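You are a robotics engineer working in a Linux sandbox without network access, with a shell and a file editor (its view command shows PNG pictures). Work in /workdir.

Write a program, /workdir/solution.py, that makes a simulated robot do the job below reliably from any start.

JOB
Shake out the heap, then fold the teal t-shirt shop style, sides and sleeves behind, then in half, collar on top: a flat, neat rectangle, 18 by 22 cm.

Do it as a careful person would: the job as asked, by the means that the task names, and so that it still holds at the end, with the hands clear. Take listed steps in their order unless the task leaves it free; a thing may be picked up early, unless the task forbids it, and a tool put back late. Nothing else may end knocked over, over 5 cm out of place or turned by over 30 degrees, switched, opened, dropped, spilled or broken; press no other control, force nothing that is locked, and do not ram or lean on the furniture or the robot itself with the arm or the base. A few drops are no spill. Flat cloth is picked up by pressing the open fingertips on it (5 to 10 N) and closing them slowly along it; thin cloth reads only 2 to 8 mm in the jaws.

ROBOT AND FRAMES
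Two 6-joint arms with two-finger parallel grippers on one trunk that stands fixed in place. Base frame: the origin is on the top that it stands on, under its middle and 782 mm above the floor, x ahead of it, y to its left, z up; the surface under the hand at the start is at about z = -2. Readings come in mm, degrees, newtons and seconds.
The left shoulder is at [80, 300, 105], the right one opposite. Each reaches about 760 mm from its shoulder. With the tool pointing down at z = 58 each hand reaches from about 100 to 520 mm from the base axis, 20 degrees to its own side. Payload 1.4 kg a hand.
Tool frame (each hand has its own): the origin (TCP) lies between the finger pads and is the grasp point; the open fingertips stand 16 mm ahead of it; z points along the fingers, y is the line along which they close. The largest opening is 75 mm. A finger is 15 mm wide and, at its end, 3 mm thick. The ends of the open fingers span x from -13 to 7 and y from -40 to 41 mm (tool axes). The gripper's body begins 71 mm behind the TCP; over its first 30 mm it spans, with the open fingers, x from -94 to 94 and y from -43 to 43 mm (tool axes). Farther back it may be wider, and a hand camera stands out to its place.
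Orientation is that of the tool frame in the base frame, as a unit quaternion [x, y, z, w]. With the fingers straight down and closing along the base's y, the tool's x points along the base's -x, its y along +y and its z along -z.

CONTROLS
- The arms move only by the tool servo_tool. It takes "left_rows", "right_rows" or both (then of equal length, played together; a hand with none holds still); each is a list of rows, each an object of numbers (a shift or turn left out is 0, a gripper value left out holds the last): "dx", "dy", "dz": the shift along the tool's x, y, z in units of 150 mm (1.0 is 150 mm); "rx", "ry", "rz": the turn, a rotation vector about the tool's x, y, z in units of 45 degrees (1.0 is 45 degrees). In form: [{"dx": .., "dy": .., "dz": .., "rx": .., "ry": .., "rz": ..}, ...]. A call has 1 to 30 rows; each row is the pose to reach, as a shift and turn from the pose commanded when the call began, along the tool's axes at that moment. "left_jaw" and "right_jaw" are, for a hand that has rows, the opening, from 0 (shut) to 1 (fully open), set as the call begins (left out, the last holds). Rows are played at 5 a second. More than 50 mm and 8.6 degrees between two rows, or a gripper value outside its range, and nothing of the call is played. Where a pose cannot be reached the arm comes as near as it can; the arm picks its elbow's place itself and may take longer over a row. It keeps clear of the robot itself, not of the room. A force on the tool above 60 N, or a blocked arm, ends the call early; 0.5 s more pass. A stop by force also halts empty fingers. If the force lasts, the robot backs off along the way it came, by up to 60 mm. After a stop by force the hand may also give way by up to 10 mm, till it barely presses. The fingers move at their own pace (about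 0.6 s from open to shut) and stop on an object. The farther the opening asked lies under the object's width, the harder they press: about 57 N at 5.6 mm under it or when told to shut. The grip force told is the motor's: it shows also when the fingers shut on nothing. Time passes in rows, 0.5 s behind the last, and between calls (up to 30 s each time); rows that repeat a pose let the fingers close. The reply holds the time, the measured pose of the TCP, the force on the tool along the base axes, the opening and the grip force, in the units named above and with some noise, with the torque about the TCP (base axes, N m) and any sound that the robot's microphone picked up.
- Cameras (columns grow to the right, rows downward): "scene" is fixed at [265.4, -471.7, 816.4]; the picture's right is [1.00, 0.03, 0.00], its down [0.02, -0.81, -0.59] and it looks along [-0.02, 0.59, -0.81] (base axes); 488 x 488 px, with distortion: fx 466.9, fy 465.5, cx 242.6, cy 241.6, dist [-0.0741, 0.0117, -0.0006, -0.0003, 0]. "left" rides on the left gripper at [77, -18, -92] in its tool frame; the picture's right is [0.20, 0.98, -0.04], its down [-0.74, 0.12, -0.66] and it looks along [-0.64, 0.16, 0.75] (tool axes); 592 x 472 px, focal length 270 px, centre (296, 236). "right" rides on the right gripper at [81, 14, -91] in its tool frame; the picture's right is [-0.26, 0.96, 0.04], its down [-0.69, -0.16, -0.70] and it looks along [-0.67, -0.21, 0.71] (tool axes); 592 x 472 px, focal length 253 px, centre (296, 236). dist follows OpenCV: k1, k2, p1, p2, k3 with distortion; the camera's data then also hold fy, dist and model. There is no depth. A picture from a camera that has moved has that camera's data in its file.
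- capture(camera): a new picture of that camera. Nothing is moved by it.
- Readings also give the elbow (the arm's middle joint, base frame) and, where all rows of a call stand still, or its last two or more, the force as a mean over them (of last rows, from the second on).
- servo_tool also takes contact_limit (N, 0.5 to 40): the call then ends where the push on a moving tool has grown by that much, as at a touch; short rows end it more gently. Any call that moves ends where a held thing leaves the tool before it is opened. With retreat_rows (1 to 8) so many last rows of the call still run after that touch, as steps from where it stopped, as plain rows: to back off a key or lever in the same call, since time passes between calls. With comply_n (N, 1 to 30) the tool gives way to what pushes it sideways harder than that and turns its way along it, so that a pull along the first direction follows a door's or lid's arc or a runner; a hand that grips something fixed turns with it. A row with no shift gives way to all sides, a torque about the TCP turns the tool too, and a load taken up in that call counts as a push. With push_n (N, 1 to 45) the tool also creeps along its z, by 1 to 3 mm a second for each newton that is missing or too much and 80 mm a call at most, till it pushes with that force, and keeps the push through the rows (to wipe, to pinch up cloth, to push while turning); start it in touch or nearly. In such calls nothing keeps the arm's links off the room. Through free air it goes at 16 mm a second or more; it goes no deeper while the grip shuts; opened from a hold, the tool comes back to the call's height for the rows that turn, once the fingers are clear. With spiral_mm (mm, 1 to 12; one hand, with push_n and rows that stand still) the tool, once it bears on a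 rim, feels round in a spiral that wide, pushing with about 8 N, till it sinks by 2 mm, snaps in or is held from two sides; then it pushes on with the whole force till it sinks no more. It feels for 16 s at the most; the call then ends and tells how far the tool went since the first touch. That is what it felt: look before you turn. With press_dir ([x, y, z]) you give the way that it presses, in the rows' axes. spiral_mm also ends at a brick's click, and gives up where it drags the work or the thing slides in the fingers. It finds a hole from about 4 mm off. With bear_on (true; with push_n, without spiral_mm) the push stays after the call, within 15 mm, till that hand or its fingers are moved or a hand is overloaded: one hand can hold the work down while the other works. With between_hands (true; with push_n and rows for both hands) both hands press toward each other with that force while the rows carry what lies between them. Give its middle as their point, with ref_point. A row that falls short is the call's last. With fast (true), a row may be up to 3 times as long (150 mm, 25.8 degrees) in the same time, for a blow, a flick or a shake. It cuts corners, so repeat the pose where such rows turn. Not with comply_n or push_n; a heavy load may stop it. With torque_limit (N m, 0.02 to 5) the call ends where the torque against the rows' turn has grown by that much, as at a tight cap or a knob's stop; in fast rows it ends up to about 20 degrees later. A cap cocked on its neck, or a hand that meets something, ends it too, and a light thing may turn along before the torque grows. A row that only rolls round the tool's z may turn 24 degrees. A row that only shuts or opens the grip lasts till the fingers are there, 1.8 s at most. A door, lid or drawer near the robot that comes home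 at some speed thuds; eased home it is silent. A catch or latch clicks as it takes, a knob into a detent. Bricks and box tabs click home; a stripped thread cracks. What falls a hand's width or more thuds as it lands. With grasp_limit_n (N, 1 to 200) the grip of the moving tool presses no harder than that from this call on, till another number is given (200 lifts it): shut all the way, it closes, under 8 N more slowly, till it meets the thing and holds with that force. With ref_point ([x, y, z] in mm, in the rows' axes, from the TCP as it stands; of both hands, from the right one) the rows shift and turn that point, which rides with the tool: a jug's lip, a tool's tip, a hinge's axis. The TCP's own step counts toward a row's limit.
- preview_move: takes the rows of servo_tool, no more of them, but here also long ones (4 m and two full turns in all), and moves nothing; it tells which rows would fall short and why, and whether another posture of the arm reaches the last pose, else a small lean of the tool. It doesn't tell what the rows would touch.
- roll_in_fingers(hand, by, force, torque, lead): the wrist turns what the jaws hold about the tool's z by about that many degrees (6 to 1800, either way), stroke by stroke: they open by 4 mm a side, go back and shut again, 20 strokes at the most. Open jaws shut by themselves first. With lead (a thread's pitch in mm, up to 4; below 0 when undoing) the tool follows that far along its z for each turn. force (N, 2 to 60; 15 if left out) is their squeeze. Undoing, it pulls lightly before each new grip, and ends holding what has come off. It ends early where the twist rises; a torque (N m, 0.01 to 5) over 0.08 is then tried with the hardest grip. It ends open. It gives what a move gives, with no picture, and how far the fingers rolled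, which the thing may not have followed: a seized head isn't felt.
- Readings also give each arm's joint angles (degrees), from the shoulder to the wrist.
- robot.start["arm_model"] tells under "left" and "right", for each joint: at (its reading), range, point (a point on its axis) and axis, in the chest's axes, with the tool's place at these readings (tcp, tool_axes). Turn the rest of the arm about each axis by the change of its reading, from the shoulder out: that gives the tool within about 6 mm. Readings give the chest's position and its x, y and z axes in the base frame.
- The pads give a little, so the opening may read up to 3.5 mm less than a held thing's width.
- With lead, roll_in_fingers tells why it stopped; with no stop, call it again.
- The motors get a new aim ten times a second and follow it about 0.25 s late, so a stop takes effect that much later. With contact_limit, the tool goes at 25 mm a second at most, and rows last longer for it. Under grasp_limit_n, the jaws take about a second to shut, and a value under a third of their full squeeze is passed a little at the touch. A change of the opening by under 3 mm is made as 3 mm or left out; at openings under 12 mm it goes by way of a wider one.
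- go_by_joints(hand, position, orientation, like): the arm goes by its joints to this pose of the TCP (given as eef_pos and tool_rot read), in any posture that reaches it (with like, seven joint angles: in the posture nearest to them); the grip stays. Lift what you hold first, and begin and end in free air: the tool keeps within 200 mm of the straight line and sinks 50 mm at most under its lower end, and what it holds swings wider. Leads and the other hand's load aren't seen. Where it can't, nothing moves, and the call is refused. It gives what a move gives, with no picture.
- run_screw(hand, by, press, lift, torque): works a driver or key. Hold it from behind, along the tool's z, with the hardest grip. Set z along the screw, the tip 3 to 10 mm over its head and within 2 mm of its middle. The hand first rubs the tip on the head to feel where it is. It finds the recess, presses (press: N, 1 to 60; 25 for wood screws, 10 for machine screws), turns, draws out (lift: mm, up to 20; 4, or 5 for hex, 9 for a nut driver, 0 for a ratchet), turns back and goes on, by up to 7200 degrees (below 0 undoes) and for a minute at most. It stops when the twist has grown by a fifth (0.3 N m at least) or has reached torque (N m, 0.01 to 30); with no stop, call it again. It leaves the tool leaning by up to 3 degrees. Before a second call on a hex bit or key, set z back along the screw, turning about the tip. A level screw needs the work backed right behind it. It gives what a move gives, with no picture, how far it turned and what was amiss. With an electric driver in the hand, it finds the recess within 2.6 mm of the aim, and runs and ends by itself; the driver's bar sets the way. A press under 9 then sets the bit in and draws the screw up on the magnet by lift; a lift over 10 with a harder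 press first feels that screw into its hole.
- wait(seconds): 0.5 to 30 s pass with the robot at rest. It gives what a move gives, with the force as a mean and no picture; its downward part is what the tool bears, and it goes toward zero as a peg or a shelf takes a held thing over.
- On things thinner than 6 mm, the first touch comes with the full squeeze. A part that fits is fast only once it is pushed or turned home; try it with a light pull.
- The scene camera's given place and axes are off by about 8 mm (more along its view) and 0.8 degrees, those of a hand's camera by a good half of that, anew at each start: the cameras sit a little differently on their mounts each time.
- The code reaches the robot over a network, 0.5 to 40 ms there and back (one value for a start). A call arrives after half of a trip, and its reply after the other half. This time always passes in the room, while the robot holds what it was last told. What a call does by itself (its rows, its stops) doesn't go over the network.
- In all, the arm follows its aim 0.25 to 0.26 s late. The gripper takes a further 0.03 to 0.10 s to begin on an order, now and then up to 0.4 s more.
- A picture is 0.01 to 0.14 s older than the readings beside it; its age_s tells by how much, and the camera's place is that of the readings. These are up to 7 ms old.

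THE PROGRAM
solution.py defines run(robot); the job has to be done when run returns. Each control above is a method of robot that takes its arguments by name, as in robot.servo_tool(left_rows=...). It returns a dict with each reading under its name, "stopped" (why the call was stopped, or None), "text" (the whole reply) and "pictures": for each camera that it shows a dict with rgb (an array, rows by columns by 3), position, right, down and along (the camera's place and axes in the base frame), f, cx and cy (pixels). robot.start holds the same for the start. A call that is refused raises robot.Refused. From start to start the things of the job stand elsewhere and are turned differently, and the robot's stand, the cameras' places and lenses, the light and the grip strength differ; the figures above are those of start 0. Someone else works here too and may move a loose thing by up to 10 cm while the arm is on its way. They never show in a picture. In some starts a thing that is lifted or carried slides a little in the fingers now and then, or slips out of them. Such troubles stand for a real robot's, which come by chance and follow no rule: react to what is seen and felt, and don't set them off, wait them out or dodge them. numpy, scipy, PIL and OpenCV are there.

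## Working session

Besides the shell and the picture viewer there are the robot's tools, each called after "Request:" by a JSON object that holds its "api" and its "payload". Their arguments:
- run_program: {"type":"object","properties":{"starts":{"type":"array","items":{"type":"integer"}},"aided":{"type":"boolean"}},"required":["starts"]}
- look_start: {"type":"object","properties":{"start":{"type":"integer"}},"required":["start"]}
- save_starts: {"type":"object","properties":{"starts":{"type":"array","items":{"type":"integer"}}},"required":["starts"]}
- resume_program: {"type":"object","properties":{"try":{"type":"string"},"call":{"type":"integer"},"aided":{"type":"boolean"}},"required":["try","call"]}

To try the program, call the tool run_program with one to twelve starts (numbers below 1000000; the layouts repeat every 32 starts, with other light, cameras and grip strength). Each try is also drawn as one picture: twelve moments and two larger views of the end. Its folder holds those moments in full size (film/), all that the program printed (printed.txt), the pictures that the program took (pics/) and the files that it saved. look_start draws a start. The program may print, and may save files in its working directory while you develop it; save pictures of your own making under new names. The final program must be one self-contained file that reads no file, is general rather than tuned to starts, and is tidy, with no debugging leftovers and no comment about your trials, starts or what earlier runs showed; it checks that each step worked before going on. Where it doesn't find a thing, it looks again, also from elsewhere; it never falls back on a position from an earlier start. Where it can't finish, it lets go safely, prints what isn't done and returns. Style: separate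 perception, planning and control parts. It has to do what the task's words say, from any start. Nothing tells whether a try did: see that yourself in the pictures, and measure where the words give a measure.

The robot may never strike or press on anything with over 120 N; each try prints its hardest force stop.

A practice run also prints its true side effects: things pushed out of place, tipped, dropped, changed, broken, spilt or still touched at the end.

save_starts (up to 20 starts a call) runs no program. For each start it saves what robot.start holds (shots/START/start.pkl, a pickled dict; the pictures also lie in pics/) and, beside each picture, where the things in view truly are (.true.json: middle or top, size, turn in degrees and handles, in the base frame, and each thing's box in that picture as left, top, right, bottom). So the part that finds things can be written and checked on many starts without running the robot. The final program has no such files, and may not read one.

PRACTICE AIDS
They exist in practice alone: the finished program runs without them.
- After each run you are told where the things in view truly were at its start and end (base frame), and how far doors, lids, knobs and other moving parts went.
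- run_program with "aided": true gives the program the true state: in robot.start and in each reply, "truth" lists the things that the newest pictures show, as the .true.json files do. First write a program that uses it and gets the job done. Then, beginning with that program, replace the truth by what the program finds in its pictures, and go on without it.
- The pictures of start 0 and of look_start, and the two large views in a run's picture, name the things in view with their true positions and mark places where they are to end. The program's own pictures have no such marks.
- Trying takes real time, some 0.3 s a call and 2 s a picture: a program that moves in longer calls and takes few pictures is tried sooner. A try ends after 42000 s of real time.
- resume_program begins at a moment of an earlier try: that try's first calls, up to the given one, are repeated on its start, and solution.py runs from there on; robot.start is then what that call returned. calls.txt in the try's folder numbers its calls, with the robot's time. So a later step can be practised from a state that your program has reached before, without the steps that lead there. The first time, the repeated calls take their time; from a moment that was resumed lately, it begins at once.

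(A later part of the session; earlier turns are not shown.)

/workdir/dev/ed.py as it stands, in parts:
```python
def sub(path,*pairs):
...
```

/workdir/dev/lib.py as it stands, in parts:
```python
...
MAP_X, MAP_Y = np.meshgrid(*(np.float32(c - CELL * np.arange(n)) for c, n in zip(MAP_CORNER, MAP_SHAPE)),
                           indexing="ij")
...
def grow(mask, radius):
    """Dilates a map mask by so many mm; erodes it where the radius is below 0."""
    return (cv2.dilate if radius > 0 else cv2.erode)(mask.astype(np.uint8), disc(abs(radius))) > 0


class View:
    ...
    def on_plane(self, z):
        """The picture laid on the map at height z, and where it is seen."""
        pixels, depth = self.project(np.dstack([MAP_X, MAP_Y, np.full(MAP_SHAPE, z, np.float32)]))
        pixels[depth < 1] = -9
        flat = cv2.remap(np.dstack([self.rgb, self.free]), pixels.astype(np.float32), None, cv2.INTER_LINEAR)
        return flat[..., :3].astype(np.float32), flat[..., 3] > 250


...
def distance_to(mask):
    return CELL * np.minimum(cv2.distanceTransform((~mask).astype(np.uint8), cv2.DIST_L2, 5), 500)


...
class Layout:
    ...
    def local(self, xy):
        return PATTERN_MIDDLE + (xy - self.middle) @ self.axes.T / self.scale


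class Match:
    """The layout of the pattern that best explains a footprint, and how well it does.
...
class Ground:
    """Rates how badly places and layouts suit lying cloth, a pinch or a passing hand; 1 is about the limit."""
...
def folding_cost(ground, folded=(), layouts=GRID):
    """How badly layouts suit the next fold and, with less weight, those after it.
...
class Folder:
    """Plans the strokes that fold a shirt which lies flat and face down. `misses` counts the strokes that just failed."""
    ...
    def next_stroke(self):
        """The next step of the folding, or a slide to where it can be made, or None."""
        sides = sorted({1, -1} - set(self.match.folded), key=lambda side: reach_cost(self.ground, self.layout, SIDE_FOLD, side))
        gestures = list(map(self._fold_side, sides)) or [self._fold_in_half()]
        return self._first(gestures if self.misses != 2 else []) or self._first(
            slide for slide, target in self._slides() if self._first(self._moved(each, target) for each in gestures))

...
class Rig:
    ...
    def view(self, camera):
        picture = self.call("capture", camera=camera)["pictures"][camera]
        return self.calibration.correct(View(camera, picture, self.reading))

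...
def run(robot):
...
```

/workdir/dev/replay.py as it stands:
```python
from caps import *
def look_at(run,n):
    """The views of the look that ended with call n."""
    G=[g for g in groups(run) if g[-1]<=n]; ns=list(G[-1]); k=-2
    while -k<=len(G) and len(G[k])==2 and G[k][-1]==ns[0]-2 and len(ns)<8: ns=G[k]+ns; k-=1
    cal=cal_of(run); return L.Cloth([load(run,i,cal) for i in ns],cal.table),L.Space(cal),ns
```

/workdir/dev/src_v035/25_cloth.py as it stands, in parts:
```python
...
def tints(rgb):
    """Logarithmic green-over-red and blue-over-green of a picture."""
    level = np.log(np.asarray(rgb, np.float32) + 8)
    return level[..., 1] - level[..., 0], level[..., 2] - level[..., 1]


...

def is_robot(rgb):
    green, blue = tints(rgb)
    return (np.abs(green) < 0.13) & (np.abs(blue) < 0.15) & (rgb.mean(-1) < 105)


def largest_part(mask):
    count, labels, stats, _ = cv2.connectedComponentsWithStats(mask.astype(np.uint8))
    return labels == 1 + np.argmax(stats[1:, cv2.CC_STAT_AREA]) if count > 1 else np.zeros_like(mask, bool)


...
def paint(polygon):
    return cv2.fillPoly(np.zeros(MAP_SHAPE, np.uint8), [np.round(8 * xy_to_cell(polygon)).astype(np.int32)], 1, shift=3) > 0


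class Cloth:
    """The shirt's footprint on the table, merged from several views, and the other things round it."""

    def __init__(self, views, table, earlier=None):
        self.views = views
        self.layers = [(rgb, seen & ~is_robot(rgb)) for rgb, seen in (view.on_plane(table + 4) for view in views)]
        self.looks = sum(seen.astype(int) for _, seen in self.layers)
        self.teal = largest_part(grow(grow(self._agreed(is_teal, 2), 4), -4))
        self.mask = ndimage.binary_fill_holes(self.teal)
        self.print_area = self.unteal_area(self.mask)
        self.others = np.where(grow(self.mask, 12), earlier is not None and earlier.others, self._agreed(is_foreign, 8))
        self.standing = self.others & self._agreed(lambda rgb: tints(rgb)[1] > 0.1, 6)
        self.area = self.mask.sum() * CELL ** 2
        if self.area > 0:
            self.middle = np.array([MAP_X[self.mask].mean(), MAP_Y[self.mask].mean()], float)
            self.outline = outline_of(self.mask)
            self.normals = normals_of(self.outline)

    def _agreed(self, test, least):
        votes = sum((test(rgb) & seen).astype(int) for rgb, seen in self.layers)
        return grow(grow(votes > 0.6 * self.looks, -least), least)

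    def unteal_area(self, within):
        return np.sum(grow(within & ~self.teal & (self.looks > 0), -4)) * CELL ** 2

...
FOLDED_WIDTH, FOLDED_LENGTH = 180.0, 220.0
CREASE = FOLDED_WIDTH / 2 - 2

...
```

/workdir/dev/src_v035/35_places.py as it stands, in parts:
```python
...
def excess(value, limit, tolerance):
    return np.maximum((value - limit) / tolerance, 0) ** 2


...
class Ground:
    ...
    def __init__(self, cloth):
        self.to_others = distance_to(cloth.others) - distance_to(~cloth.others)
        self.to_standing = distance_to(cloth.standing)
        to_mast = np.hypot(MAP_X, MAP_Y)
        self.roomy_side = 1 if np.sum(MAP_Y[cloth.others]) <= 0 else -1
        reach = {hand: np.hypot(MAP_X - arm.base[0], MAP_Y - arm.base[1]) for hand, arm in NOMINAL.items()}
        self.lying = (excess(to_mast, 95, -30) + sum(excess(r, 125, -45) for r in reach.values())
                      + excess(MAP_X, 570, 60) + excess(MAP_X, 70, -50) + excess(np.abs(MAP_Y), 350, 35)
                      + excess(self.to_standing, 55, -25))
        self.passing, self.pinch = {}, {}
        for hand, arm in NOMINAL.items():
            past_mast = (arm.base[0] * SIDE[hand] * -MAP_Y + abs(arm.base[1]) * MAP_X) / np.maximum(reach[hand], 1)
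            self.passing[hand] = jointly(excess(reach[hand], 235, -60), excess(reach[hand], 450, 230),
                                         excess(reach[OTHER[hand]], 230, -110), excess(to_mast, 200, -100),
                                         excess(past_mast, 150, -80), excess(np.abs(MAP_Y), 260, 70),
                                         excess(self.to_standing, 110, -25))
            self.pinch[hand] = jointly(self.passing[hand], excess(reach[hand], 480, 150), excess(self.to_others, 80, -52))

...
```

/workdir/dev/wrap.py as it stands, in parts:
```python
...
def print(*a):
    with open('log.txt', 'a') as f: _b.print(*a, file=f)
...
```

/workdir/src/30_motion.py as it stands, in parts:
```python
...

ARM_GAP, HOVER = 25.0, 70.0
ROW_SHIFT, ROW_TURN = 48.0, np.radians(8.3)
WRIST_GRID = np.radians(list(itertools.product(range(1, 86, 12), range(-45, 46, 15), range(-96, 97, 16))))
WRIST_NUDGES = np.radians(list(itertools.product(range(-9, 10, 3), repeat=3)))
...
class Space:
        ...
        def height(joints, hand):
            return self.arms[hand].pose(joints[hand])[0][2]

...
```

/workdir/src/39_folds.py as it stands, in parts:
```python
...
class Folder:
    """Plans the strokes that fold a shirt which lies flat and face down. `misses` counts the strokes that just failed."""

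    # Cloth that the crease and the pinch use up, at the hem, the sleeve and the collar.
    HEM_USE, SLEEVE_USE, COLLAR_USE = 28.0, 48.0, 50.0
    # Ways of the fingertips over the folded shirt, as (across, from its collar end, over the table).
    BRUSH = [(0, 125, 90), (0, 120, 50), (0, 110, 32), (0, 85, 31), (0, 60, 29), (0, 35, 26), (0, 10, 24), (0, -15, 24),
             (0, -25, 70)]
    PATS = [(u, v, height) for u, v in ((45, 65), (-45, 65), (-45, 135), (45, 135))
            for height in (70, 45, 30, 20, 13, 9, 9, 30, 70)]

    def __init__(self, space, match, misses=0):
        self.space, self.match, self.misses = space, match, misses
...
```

View /workdir/view/m.jpg

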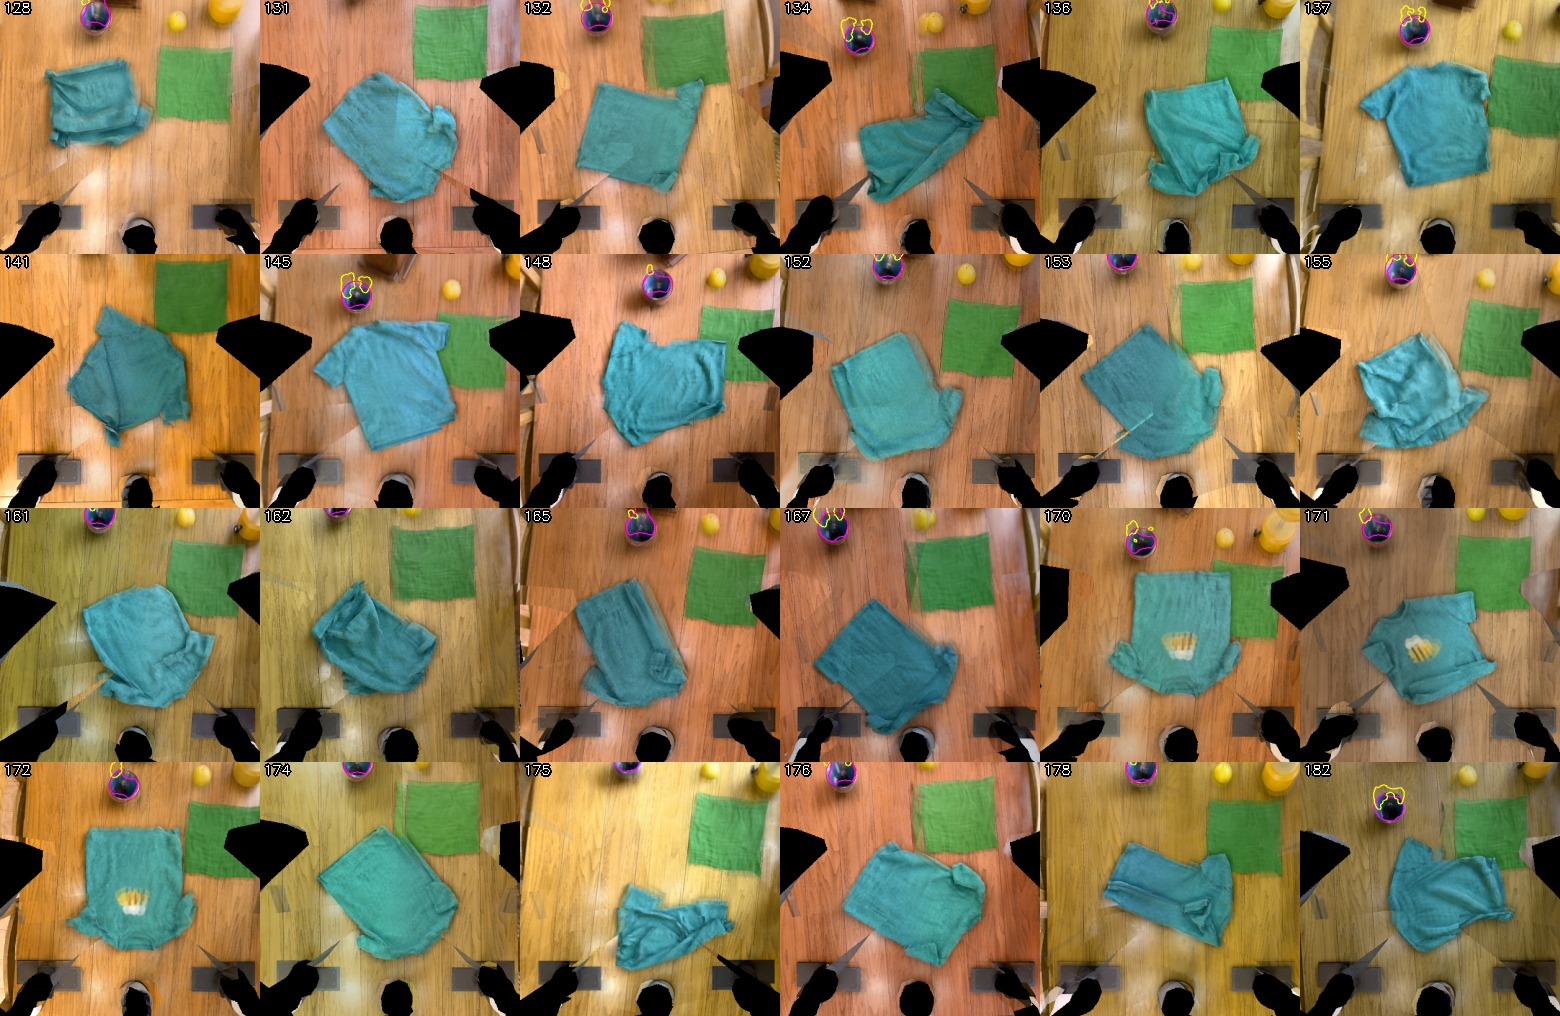

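```bash
cd /workdir; cp -r src dev/src_v042; grep -n "\.layers\|\.looks\|\.views\|standing" src/*.py | grep -v "^src/25"; cd dev; cat > t.py <<'E'
import ed
ed.sub('src/25_cloth.py',
('class Cloth:','        self.area = self.mask.sum()'),
'''def hull_of(mask):
    """The convex hull of a map mask."""
    return paint(cv2.convexHull(np.c_[MAP_X[mask], MAP_Y[mask]])[:, 0]) if mask.any() else mask


class Plane:
    """Several views laid on the map at one height."""

    def __init__(self, views, z):
        self.layers = [(rgb, seen & ~is_robot(rgb)) for rgb, seen in (view.on_plane(z) for view in views)]
        self.looks = sum(seen.astype(int) for _, seen in self.layers)

    def agreed(self, test, least):
        """Where most views pass a test of their colour, in patches that have at least the given radius."""
        votes = sum((test(rgb) & seen).astype(int) for rgb, seen in self.layers)
        return grow(grow(votes > 0.6 * self.looks, -least), least)


class Cloth:
    """The shirt's footprint on the table, merged from several views, and the other things round it."""

    def __init__(self, views, table, earlier=None):
        flat, raised = (Plane(views, table + height) for height in (4, 50))
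        self.views, self.looks = views, flat.looks
        self.teal = largest_part(grow(grow(flat.agreed(is_teal, 2), 4), -4))
        self.mask = ndimage.binary_fill_holes(self.teal)
        self.print_area = self.unteal_area(self.mask)
        self.others = np.where(grow(self.mask, 12), earlier is not None and earlier.others, flat.agreed(is_foreign, 8))
        rims = np.where(grow(self.mask, 40), earlier is not None and earlier.standing,
                        raised.agreed(is_blue, 6) & (raised.looks > 1))
        self.standing = hull_of(rims & largest_part(grow(rims, 25)))
        self.area = self.mask.sum()''',
'def is_robot(rgb):','''def is_blue(rgb):
    green, blue = tints(rgb)
    return (blue > 0.04) & (green + blue > 0.1)


def is_robot(rgb):''',
'CREASE = FOLDED_WIDTH / 2 - 2','CREASE = FOLDED_WIDTH / 2 - 4')
ed.sub('src/39_folds.py','28.0, 48.0, 50.0','28.0, 43.0, 50.0')
ed.sub('src/30_motion.py','25.0, 70.0\n\n    def','32.0, 70.0\n\n    def')
ed.sub('src/35_places.py','excess(self.to_standing, 55, -25)','excess(self.to_standing, 35, -25)','excess(self.to_standing, 110, -25)','excess(self.to_standing, 80, -25)')
E
cat ed.py; python3 t.py; cd ..; sed -n 66,112p src/25_cloth.py
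```

```text
src/30_motion.py:33:        self.to_standing = np.full(MAP_SHAPE, np.inf)
src/30_motion.py:43:                   (np.maximum(sample(self.to_standing, ahead) - self.STANDING_BERTH,
src/35_places.py:36:        self.to_standing = distance_to(cloth.standing)
src/35_places.py:42:                      + excess(self.to_standing, 55, -25))
src/35_places.py:49:                                         excess(self.to_standing, 110, -25))
src/39_folds.py:112:                if sample(self.ground.to_standing, xy) > 50]
src/40_control.py:105:            views += [view for degrees in survey for view in self.views_from(degrees)] + [self.view("scene")]
src/40_control.py:116:            views += self.views_from(degrees, shut=bool(views))
src/40_control.py:122:        self.cloth, self.space.to_standing = cloth, distance_to(cloth.standing)
def sub(path,*pairs):
    path='/workdir/'+path; s=open(path).read()
    for a,b in zip(pairs[::2],pairs[1::2]):
        if isinstance(a,tuple):
            i=s.index(a[0]); j=s.index(a[1],i+1) if a[1] else len(s); s=s[:i]+b+s[j:]
        else:
            assert s.count(a)==1,(s.count(a),a); s=s.replace(a,b)
    open(path,'w').write(s)
def paint(polygon):
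    return cv2.fillPoly(np.zeros(MAP_SHAPE, np.uint8), [np.round(8 * xy_to_cell(polygon)).astype(np.int32)], 1, shift=3) > 0


def hull_of(mask):
    """The convex hull of a map mask."""
    return paint(cv2.convexHull(np.c_[MAP_X[mask], MAP_Y[mask]])[:, 0]) if mask.any() else mask


class Plane:
    """Several views laid on the map at one height."""

    def __init__(self, views, z):
        self.layers = [(rgb, seen & ~is_robot(rgb)) for rgb, seen in (view.on_plane(z) for view in views)]
        self.looks = sum(seen.astype(int) for _, seen in self.layers)

    def agreed(self, test, least):
        """Where most views pass a test of their colour, in patches that have at least the given radius."""
        votes = sum((test(rgb) & seen).astype(int) for rgb, seen in self.layers)
        return grow(grow(votes > 0.6 * self.looks, -least), least)


class Cloth:
    """The shirt's footprint on the table, merged from several views, and the other things round it."""

    def __init__(self, views, table, earlier=None):
        flat, raised = (Plane(views, table + height) for height in (4, 50))
        self.views, self.looks = views, flat.looks
        self.teal = largest_part(grow(grow(flat.agreed(is_teal, 2), 4), -4))
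        self.mask = ndimage.binary_fill_holes(self.teal)
        self.print_area = self.unteal_area(self.mask)
        self.others = np.where(grow(self.mask, 12), earlier is not None and earlier.others, flat.agreed(is_foreign, 8))
        rims = np.where(grow(self.mask, 40), earlier is not None and earlier.standing,
                        raised.agreed(is_blue, 6) & (raised.looks > 1))
        self.standing = hull_of(rims & largest_part(grow(rims, 25)))
        self.area = self.mask.sum()        self.area = self.mask.sum() * CELL ** 2
        if self.area > 0:
            self.middle = np.array([MAP_X[self.mask].mean(), MAP_Y[self.mask].mean()], float)
            self.outline = outline_of(self.mask)
            self.normals = normals_of(self.outline)

    def _agreed(self, test, least):
        votes = sum((test(rgb) & seen).astype(int) for rgb, seen in self.layers)
        return grow(grow(votes > 0.6 * self.looks, -least), least)

    def unteal_area(self, within):
        return np.sum(grow(within & ~self.teal & (self.looks > 0), -4)) * CELL ** 2
```

```bash
cd /workdir/dev; cat > t.py <<'E'
import ed
ed.sub('src/25_cloth.py','        self.area = self.mask.sum()        self.area','        self.area',('    def _agreed(','    def unteal_area'),'')
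E
python3 t.py; ../build.sh dev/logjob.py; cat > t.py <<'E'
from replay import *
from multiprocessing import Pool
cv2.setNumThreads(1)
def f(run):
    ns=[int(l.split()[1]) for l in open(run+'/log.txt') if l.startswith('LOOK')]; o=[]; fp=0
    for n in ns:
        C,S,_=look_at(run,n); m=C.standing
        o.append(L.MAP_X[m].min() if m.any() else 999)
        P=L.Plane(C.views,S.table+50); r=P.agreed(L.is_blue,6)&(P.looks>1)&~L.grow(C.mask,40)&(L.MAP_X<590)
        if r.any(): fp+=1; print('  fp',run[-3:],n,r.sum(),L.MAP_X[r].mean(),L.MAP_Y[r].mean())
    return run[-3:],len(o),min(o),np.median(o),max(o),fp
with Pool(2) as p:
    for r in p.imap(f,sorted(glob.glob('/workdir/runs/042_*')+glob.glob('/workdir/runs/035_*'))): print(*r)
E
python3 t.py
```

```text
  fp 145 24 30 101.666664 269.13333
  fp 145 178 4 94.5 267.0
  fp 145 271 204 479.31372 418.97058
  fp 145 385 2 94.0 271.0
  fp 161 27 77 106.12987 261.81818
  fp 161 50 22 113.27273 -259.63635
  fp 161 261 20 112.3 -254.6
  fp 161 288 10 112.0 -256.0
  fp 161 327 10 113.0 -250.6
  fp 167 27 257 75.08949 74.07782
  fp 167 61 4 80.0 119.0
  fp 167 89 5 97.2 262.4
  fp 167 109 12 94.0 218.0
  fp 167 134 20 97.7 260.1
  fp 167 158 6 100.333336 260.0
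  fp 167 174 26 106.38461 263.07693
  fp 167 186 5 112.4 267.2
  fp 167 201 16 106.25 266.125
  fp 167 216 10 99.2 262.0
  fp 167 224 15 108.8 264.93332
  fp 167 233 3 100.666664 262.0
  fp 175 307 471 505.2951 434.42462
  fp 178 529 12 95.5 261.33334
128 23 690.0 694.0 698.0 0
131 23 999 999.0 999 0
132 24 678.0 688.0 696.0 0
134 26 608.0 610.0 612.0 0
136 25 698.0 706.0 710.0 0
137 24 636.0 640.0 646.0 0
141 24 999 999.0 999 0
145 26 594.0 596.0 606.0 4
148 13 638.0 640.0 650.0 0
152 12 694.0 698.0 706.0 0
153 28 726.0 728.0 734.0 0
155 17 682.0 684.0 694.0 0
161 17 712.0 714.0 718.0 5
162 18 752.0 754.0 760.0 0
165 11 684.0 688.0 690.0 0
167 13 672.0 674.0 676.0 12
170 24 628.0 641.0 648.0 0
171 17 670.0 674.0 680.0 0
172 19 664.0 668.0 672.0 0
174 29 738.0 740.0 744.0 0
175 26 462.0 746.0 750.0 1
176 24 700.0 704.0 706.0 0
178 26 712.0 714.0 720.0 1
182 12 590.0 592.0 608.0 0
```

```bash
cd /workdir/dev; cat > t.py <<'E'
import ed
ed.sub('src/25_cloth.py','raised.agreed(is_blue, 6) & (raised.looks > 1))','raised.agreed(is_blue, 6) & (raised.looks > 1) & (MAP_X > 200) & (np.abs(MAP_Y) < 360))')
E
python3 t.py; ../build.sh dev/logjob.py; grep -A42 "^LOOK 486" ../runs/042_start178/log.txt | cut -c1-170; H=260 python3 zoom.py 4 400 '042_start178:450,486,501,523'
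```

```text
LOOK 486 a0.48
MATCH 486 a0.48 c0.95 f13 D(349,20,11) +- k0.967 [96.6 83.8 85.5 84.1 78.4] [99.6 84.7 85.3 86.  80.9]
PLAN SLIDE l(520,53 f-79 l30) r(207,-7 f101 l10) [513.3 111.8   0.    0.5] [268.9 -93.2   0.    0.5]
  #487 t590.2 w4761 l[522 47 88] F[-1 1 0] w25.9 r[202 -7 84] F[1 3 -0] w25.9 | [526 150 -4][559 -9 13][232 37 24][270 51 19][149 -21 -4] 0.47 44
  #490 t591.9 w4771 l[521 50 20] F[-0 0 1] w25.9 r[202 -7 17] F[-0 0 6] w25.9 | [526 150 -4][559 -9 13][227 35 24][269 51 19][149 -21 -4] 0.47 46
  #491 t592.6 w4778 l[521 49 17] F[3 0 6] w26.2 r[202 -7 17] F[-1 -1 9] w25.9 | [526 150 -4][559 -9 13][227 35 24][269 51 19][149 -21 -4] 0.47 46
  #492 t593.4 w4784 l[521 49 17] F[-1 -0 6] w25.9 r[202 -7 17] F[-1 0 8] w25.9 | [526 150 -4][559 -9 13][227 35 24][269 51 19][149 -21 -4] 0.47 46
  #493 t594.1 w4791 l[521 49 16] F[-4 2 5] w25.9 r[202 -7 17] F[-1 -0 9] w25.9 | [526 150 -4][559 -9 13][227 35 24][269 51 19][149 -21 -4] 0.47 46
  #494 t597.0 w4821 l[518 102 18] F[4 -2 3] w25.9 r[268 -83 15] F[0 3 6] w25.9 | [495 197 -4][582 64 12][268 -35 25][296 0 19][227 -120 -4] 0.47 44
  #495 t598.4 w4831 l[512 109 74] F[2 -1 -1] w25.9 r[266 -89 72] F[-1 -1 -2] w25.9 | [490 200 -4][581 70 13][266 -32 25][297 -1 18][225 -121 -4] 0.48 43
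  #496 t601.7 w4834 l[274 125 357] F[1 1 2] w25.9 r[273 -126 356] F[0 0 -1] w25.9 | [490 200 -4][581 70 13][266 -32 25][297 -1 18][225 -121 -4] 0.48 43
  #499 t602.8 w4836 l[429 216 330] F[-1 0 -4] w0.0 r[432 -216 330] F[-2 1 -3] w0.0 | [490 200 -4][581 70 13][266 -32 25][297 -1 18][225 -121 -4] 0.48 43
LOOK 501 a0.49
MATCH 501 a0.49 c0.96 f16 D(382,6,37) +- k0.970 [94.7 87.6 88.6 84.1 71.7] [103.5  89.4  86.3  88.3  83.4]
PLAN HALVE l(203,-67 f-91 l38) r(275,-161 f16 l0) [452.6 130.5  18.    0. ] [528.5  31.5  18.    0. ]
  #502 t606.3 w4839 l[200 -70 86] F[2 -3 0] w25.9 r[268 -159 83] F[-0 0 0] w25.9 | [490 200 -4][581 70 13][266 -32 25][297 -1 18][225 -121 -4] 0.48 43
  #505 t607.9 w4849 l[204 -78 22] F[-1 2 8] w25.9 r[270 -159 13] F[-1 -0 10] w25.9 | [489 200 -4][581 70 13][268 -32 25][296 -3 18][226 -123 -4] 0.48 43
  #506 t608.6 w4856 l[205 -81 21] F[-2 4 11] w25.9 r[269 -159 13] F[1 -1 14] w25.9 | [486 202 -4][581 70 13][268 -32 24][297 -4 18][228 -125 -4] 0.48 43
  #507 t614.2 w4917 l[207 -83 21] F[-0 1 8] w0.0 r[268 -157 12] F[0 -1 15] w2.6 | [472 209 -4][581 70 13][265 -36 22][294 -9 18][231 -131 1] 0.48 43
  #508 t615.2 w4929 l[203 -72 27] F[1 -3 0] w0.0 r[269 -159 22] F[1 1 -1] w2.6 | [472 209 -4][581 70 13][264 -35 23][294 -7 18][227 -127 -4] 0.49 42
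Setback: the cloth is not in the fingers
SETBACK the cloth is not in the fingers stroke/pinch/check_held
  #509 t616.3 w4937 l[203 -71 26] F[0 0 -1] w45.1 r[269 -160 22] F[-0 0 0] w45.4 | [472 210 -4][581 70 13][266 -33 23][295 -6 18][223 -125 -4] 0.49 43
  #510 t617.4 w4945 l[202 -72 99] F[1 -2 1] w45.1 r[269 -160 23] F[-0 -1 -1] w45.4 | [472 210 -4][581 70 13][265 -34 23][295 -6 18][223 -125 -4] 0.49 43
  #511 t618.5 w4949 l[202 -72 99] F[1 -1 -1] w45.1 r[271 -159 93] F[1 0 1] w45.4 | [472 210 -4][581 70 13][265 -34 23][295 -6 18][223 -126 -4] 0.49 43
  #512 t621.6 w4952 l[271 125 357] F[-1 -1 -2] w45.1 r[271 -124 357] F[1 0 3] w45.4 | [472 210 -4][581 70 13][265 -34 23][295 -6 18][223 -126 -4] 0.49 43
  #515 t622.9 w4954 l[429 213 329] F[-2 0 -3] w0.0 r[427 -214 334] F[-2 0 -2] w0.0 | [472 210 -4][581 70 13][265 -34 23][295 -6 18][223 -126 -4] 0.49 43
  #518 t623.9 w4955 l[335 295 334] F[1 -0 1] w0.0 r[332 -298 336] F[0 -0 2] w0.0 | [472 210 -4][581 70 13][265 -34 23][295 -6 18][223 -126 -4] 0.49 43
  #521 t625.2 w4957 l[302 110 333] F[2 -1 2] w0.0 r[300 -112 334] F[1 1 2] w0.0 | [472 210 -4][581 70 13][265 -34 23][295 -6 18][223 -126 -4] 0.49 43
LOOK 523 a0.50
MATCH 523 a0.50 c0.97 f23 D(383,0,39) +- k0.969 [108.5  88.3  88.5  85.   82.5] [103.7  88.5  85.7  86.6  81.9]
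  #524 t628.2 w4962 l[272 124 359] F[1 -0 1] w0.0 r[271 -125 358] F[1 -0 2] w0.0 | [472 210 -4][581 70 13][265 -34 23][295 -6 18][223 -126 -4] 0.49 43
  #527 t629.3 w4964 l[433 212 332] F[-2 0 -2] w0.0 r[430 -213 332] F[1 0 1] w0.0 | [472 210 -4][581 70 13][265 -34 23][295 -6 18][223 -126 -4] 0.49 43
LOOK 529 a0.50 c0.50 f132 n(338,56,37) 
PLAN corn<(390,30,-165) l(471,199 f77 l10) r(588,47 f39 l38)
  #530 t632.5 w4967 l[467 193 86] F[2 0 0] w44.2 r[577 46 85] F[-5 -3 -0] w44.2 | [472 210 -4][581 70 13][265 -34 23][295 -6 18][223 -126 -4] 0.49 43
  #533 t634.4 w4974 l[467 193 14] F[-3 1 1] w44.2 r[583 48 18] F[3 2 6] w44.2 | [472 211 -4][585 74 3][266 -34 23][295 -6 18][223 -126 -4] 0.49 42
  #534 t635.1 w4979 l[466 194 12] F[-3 1 9] w43.8 r[585 50 17] F[2 1 7] w44.2 | [472 211 -4][587 75 3][267 -33 24][297 -6 18][223 -126 -4] 0.50 42
  #535 t635.8 w4985 l[466 193 12] F[-0 0 15] w43.8 r[586 51 16] F[1 1 8] w44.2 | [472 211 -4][588 77 3][269 -33 25][297 -6 18][223 -126 -4] 0.49 41
  #536 t636.5 w4990 l[466 193 12] F[-0 1 15] w43.8 r[587 52 15] F[-5 -4 6] w44.2 | [472 211 -4][589 77 4][270 -33 25][297 -6 18][223 -126 -4] 0.50 41
  #537 t642.1 w5034 l[475 191 11] F[-0 1 10] w3.2 r[587 55 16] F[1 2 8] w6.4 | [482 209 -4][597 70 4][276 -28 25][302 -2 18][226 -121 -4] 0.49 40
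  #538 t643.5 w5047 l[467 193 25] F[0 0 -2] w3.2 r[581 46 25] F[-2 -2 -0] w4.2 | [472 211 6][591 60 11][275 -28 25][302 -2 18][226 -121 -4] 0.49 40
  #539 t647.0 w5077 l[294 120 500] F[0 -0 2] w2.9 r[294 -81 495] F[-0 -1 -3] w3.8 | [314 115 497][309 -71 496][194 -12 188][304 170 157][288 -22 88] 0.15 505
```

View /workdir/view/m.jpg

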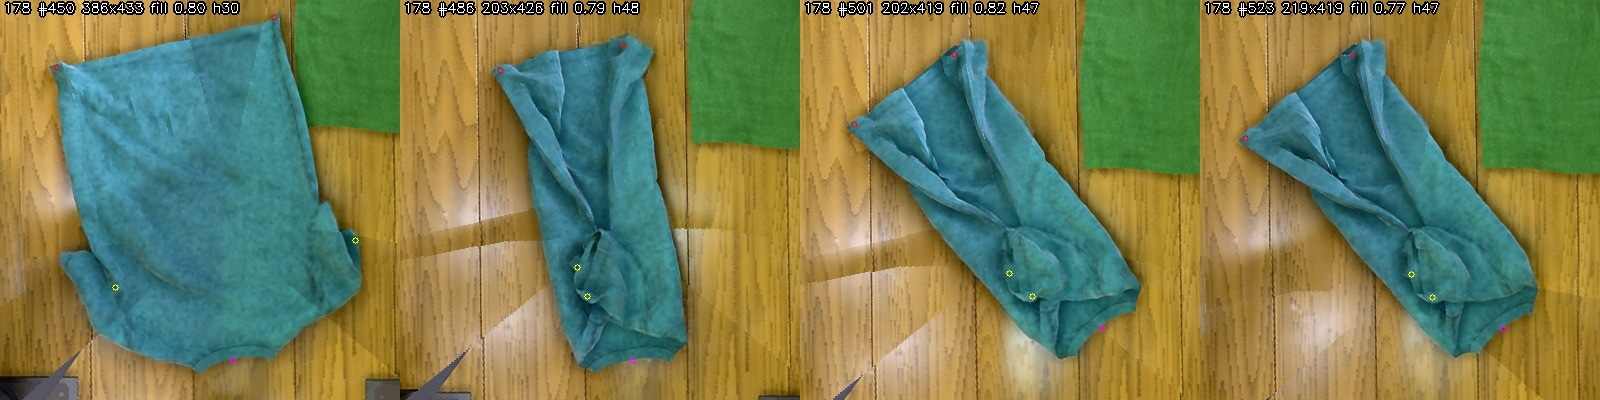

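```bash
cd /workdir/dev; cat > necks.py <<'E'
from replay import *
import re
np.set_printoptions(precision=0,suppress=True,linewidth=200)
for run in sorted(glob.glob('/workdir/runs/%s_*'%sys.argv[1])):
    ls=[l for l in open(run+'/log.txt') if l.startswith(('MATCH','PLAN','LOOK','SETB','NOTE'))]
    for i,l in enumerate(ls):
        if l.startswith('NOTE packet'):
            a=[x for x in ls[:i] if x.startswith('MATCH')][-1]; m=re.search(r',(-?\d+)\) ([-+]*)',a)
            C,S,_=look_at(run,int(a.split()[1])); M=L.Match(C,np.radians(float(m.group(1))),(1,-1)); t0=C.views[0].truth
            loc=lambda p:np.r_[M.layout.local(np.array(p[:2])),p[2]-S.table]
            out=[]
            for x in (ls[i-5],ls[i-3],ls[i-1]):
                D=look_at(run,int(x.split()[1]))[0]; t=D.views[0].truth; out.append(loc(t['neck']))
            v=M.layout.local(D.outline)[:,1]
            print(run[-3:],'k%.2f'%M.layout.scale,'neck',loc(t0['neck']),'->',*out,'hem',*[loc(p) for p in t['own_corners'][:2]],'v %.0f..%.0f'%(v.min(),v.max()),'top %.0f'%(t['top_z']-S.table))
E
python3 necks.py 042
```

```text
161 k0.99 neck [ 12. 426.  -1.] -> [-4. 68. 49.] [ 4. -6. 26.] [ 3. -8. 20.] hem [13.  2. 12.] [-37.   9.   6.] v -30..201 top 45
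162 k0.98 neck [-47. 425.  -1.] -> [-53.  69.  41.] [ -3. -33.  22.] [  0. -34.  17.] hem [57. -9. 17.] [ 23. -31.   4.] v -67..186 top 36
165 k0.99 neck [ 16. 415.   5.] -> [ 6. 82. 32.] [ -0. -14.   3.] [  3. -15.   2.] hem [39. -1.  8.] [-37.   3.  11.] v -32..188 top 38
167 k0.96 neck [ 47. 430.   5.] -> [ 27. 123.  33.] [-1. -4. 36.] [13. -8.  8.] hem [ 30. -13.  23.] [-9.  8.  9.] v -45..190 top 42
170 k1.00 neck [ 16. 426.   7.] -> [29. 29. 23.] [33. 27. 20.] [32. 26. 18.] hem [45.  4. 20.] [-6. 31. 14.] v -3..216 top 44
171 k0.99 neck [ 20. 425.   4.] -> [ 27. -24.  22.] [ 27. -24.  22.] [ 27. -27.  21.] hem [ 10. -30.  15.] [-5. -0. 14.] v -48..174 top 44
172 k1.00 neck [ -1. 423.   6.] -> [ 4. -1. 15.] [ 4. -1. 15.] [ 5. -3. 15.] hem [21.  5. 16.] [-13.   7.  15.] v -21..199 top 37
174 k1.01 neck [  4. 425.   5.] -> [-2. 92. 31.] [-1. 11. 22.] [ 0.  0. 19.] hem [32. -9. 21.] [-5. 10. 12.] v -30..191 top 38
174 k1.01 neck [ -4. 424.   5.] -> [-16.  68.  29.] [-11. -26.   9.] [-13. -31.   9.] hem [12. -3.  9.] [-60. -12.  20.] v -44..171 top 46
175 k1.00 neck [ 31. 426.   3.] -> [22. -2. 17.] [22. -2. 17.] [22. -3. 17.] hem [17. -4. 14.] [ 3. 20.  9.] v -15..202 top 38
175 k0.99 neck [ 22. 426.   2.] -> [18.  9. 14.] [18.  9. 14.] [18.  9. 13.] hem [ 5. -0. 16.] [-27.   6.  15.] v -12..203 top 38
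176 k1.00 neck [ -3. 417.   1.] -> [-20.  75.  40.] [-11.  12.   5.] [-9. 11.  4.] hem [51. 13. 10.] [-20.  19.  11.] v -10..209 top 37
178 k0.99 neck [ 18. 422.   0.] -> [ 9. -4. 13.] [ 9. -4. 13.] [ 5. -5.  6.] hem [17. 10. 10.] [-55.  12.  13.] v -28..201 top 38
182 k1.00 neck [ 27. 423.   0.] -> [ 38. -19.   0.] [ 38. -19.   0.] [ 38. -20.   0.] hem [ 21. -12.   8.] [-10.  -9.  12.] v -36..181 top 30
```

```bash
cd /workdir/dev; python3 -c "
import ed
ed.sub('src/39_folds.py','28.0, 43.0, 50.0','28.0, 43.0, 55.0')
ed.sub('dev/logjob.py','[700]','[850]')"; ../build.sh dev/logjob.py; cat smoke2.py | head -40; timeout 500 python3 smoke2.py 2>&1 | tail -5 | cut -c1-200
```

```text
exec(open('smoke.py').read().split('seq=')[0])
L.Handler.check_unmoved=lambda *a:None
import glob,re
for run in sorted(glob.glob('/workdir/runs/035_*')):
    ls=[l for l in open(run+'/log.txt') if l.startswith(('MATCH','PLAN'))]
    for a,b in zip(ls,ls[1:]):
        if b.startswith('PLAN HALVE') and a.startswith('MATCH'):
            n=int(a.split()[1]); h=float(re.search(r',(-?\d+)\)',a).group(1))
            C,S,_=replay.look_at(run,n); rig.space=S; S.to_standing=L.distance_to(C.standing); rig.travel(L.PARKED)
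            F=L.Folder(S,L.Match(C,np.radians(h),(1,-1)),0); s=F.next_stroke()
            if s is None: print('NONE'); continue
            H=L.Handler(rig)
            try:
                H.stroke(C,s); rig.travel({h:L.posture(h,L.VIEWPOINTS[1]) for h in L.HANDS})
                if s.name=='halve': [H.smooth(F.smoothing(C,w)) for w in (F.BRUSH,F.PATS)]; rig.travel({h:L.posture(h,L.LOOKOUT) for h in L.HANDS})
            except L.Setback as e: print('SETBACK',e,[(f.name,f.line[:70]) for f in L._tb.extract_tb(e.__traceback__)[2:-1]])
            break
PLAN PATr
MATCH 0 a0.51 c0.96 f19 D(335,23,22) +- k1.001 [87.3 86.  89.9 90.8 89.3] [82.2 90.3 89.2 90.8 86. ]
PLAN HALVE l(166,42 f-106 l38) r(170,-120 f-15 l0) [385.2 136.7  18.    0. ] [498.   12.7  18.    0. ]
PLAN BRUSHr
PLAN PATr
```

```bash
cd /workdir/dev; cat > t.py <<'E'
from replay import *
from multiprocessing import Pool
import re,itertools
cv2.setNumThreads(1)
def f(run):
    ls=[l for l in open(run+'/log.txt') if l.startswith(('MATCH','PLAN','LOOK'))]; o=run[-3:]+':'
    for a,b in zip(ls,ls[1:]):
        if a.startswith('MATCH') and b.startswith('PLAN'):
            m=re.search(r',(-?\d+)\) ([-+]*)',a); h=np.radians(float(m.group(1))); fo=tuple(1 if x=='+' else -1 for x in m.group(2))
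            C,S,_=look_at(run,int(a.split()[1])); S.to_standing=L.distance_to(C.standing)
            M=L.Match(C,h,fo); s=L.Folder(S,M).next_stroke(); o+=' %s>%s'%(b.split()[1],s and s.name)
            if not fo: o+='(%.1f)'%L.folding_cost(L.Ground(C),(),M.layout)
    return o
with Pool(2) as p:
    for r in p.imap(f,['/workdir/runs/'+r for r in ('042_start170','042_start182','035_start145','035_start134','035_start137','035_start148')]): print(r)
E
python3 t.py
```

```text
170: SIDE+>side(1.9) SLIDE>side(1.8) SLIDE>side(1.6) SIDE+>side(1.5) SIDE->side HALVE>halve HALVE>halve
182: SIDE->side(1.6) SIDE+>side HALVE>halve
145: SIDE->side(3.1) SLIDE>slide SIDE+>side SLIDE>halve HALVE>slide SIDE->side(2.3) SLIDE>slide SIDE+>side HALVE>halve
134: SIDE+>side(2.2) SIDE->side HALVE>halve
137: SIDE+>side(1.7) SLIDE>slide SIDE->side HALVE>halve
148: SIDE+>side(1.9) SIDE->side HALVE>halve HALVE>halve
```

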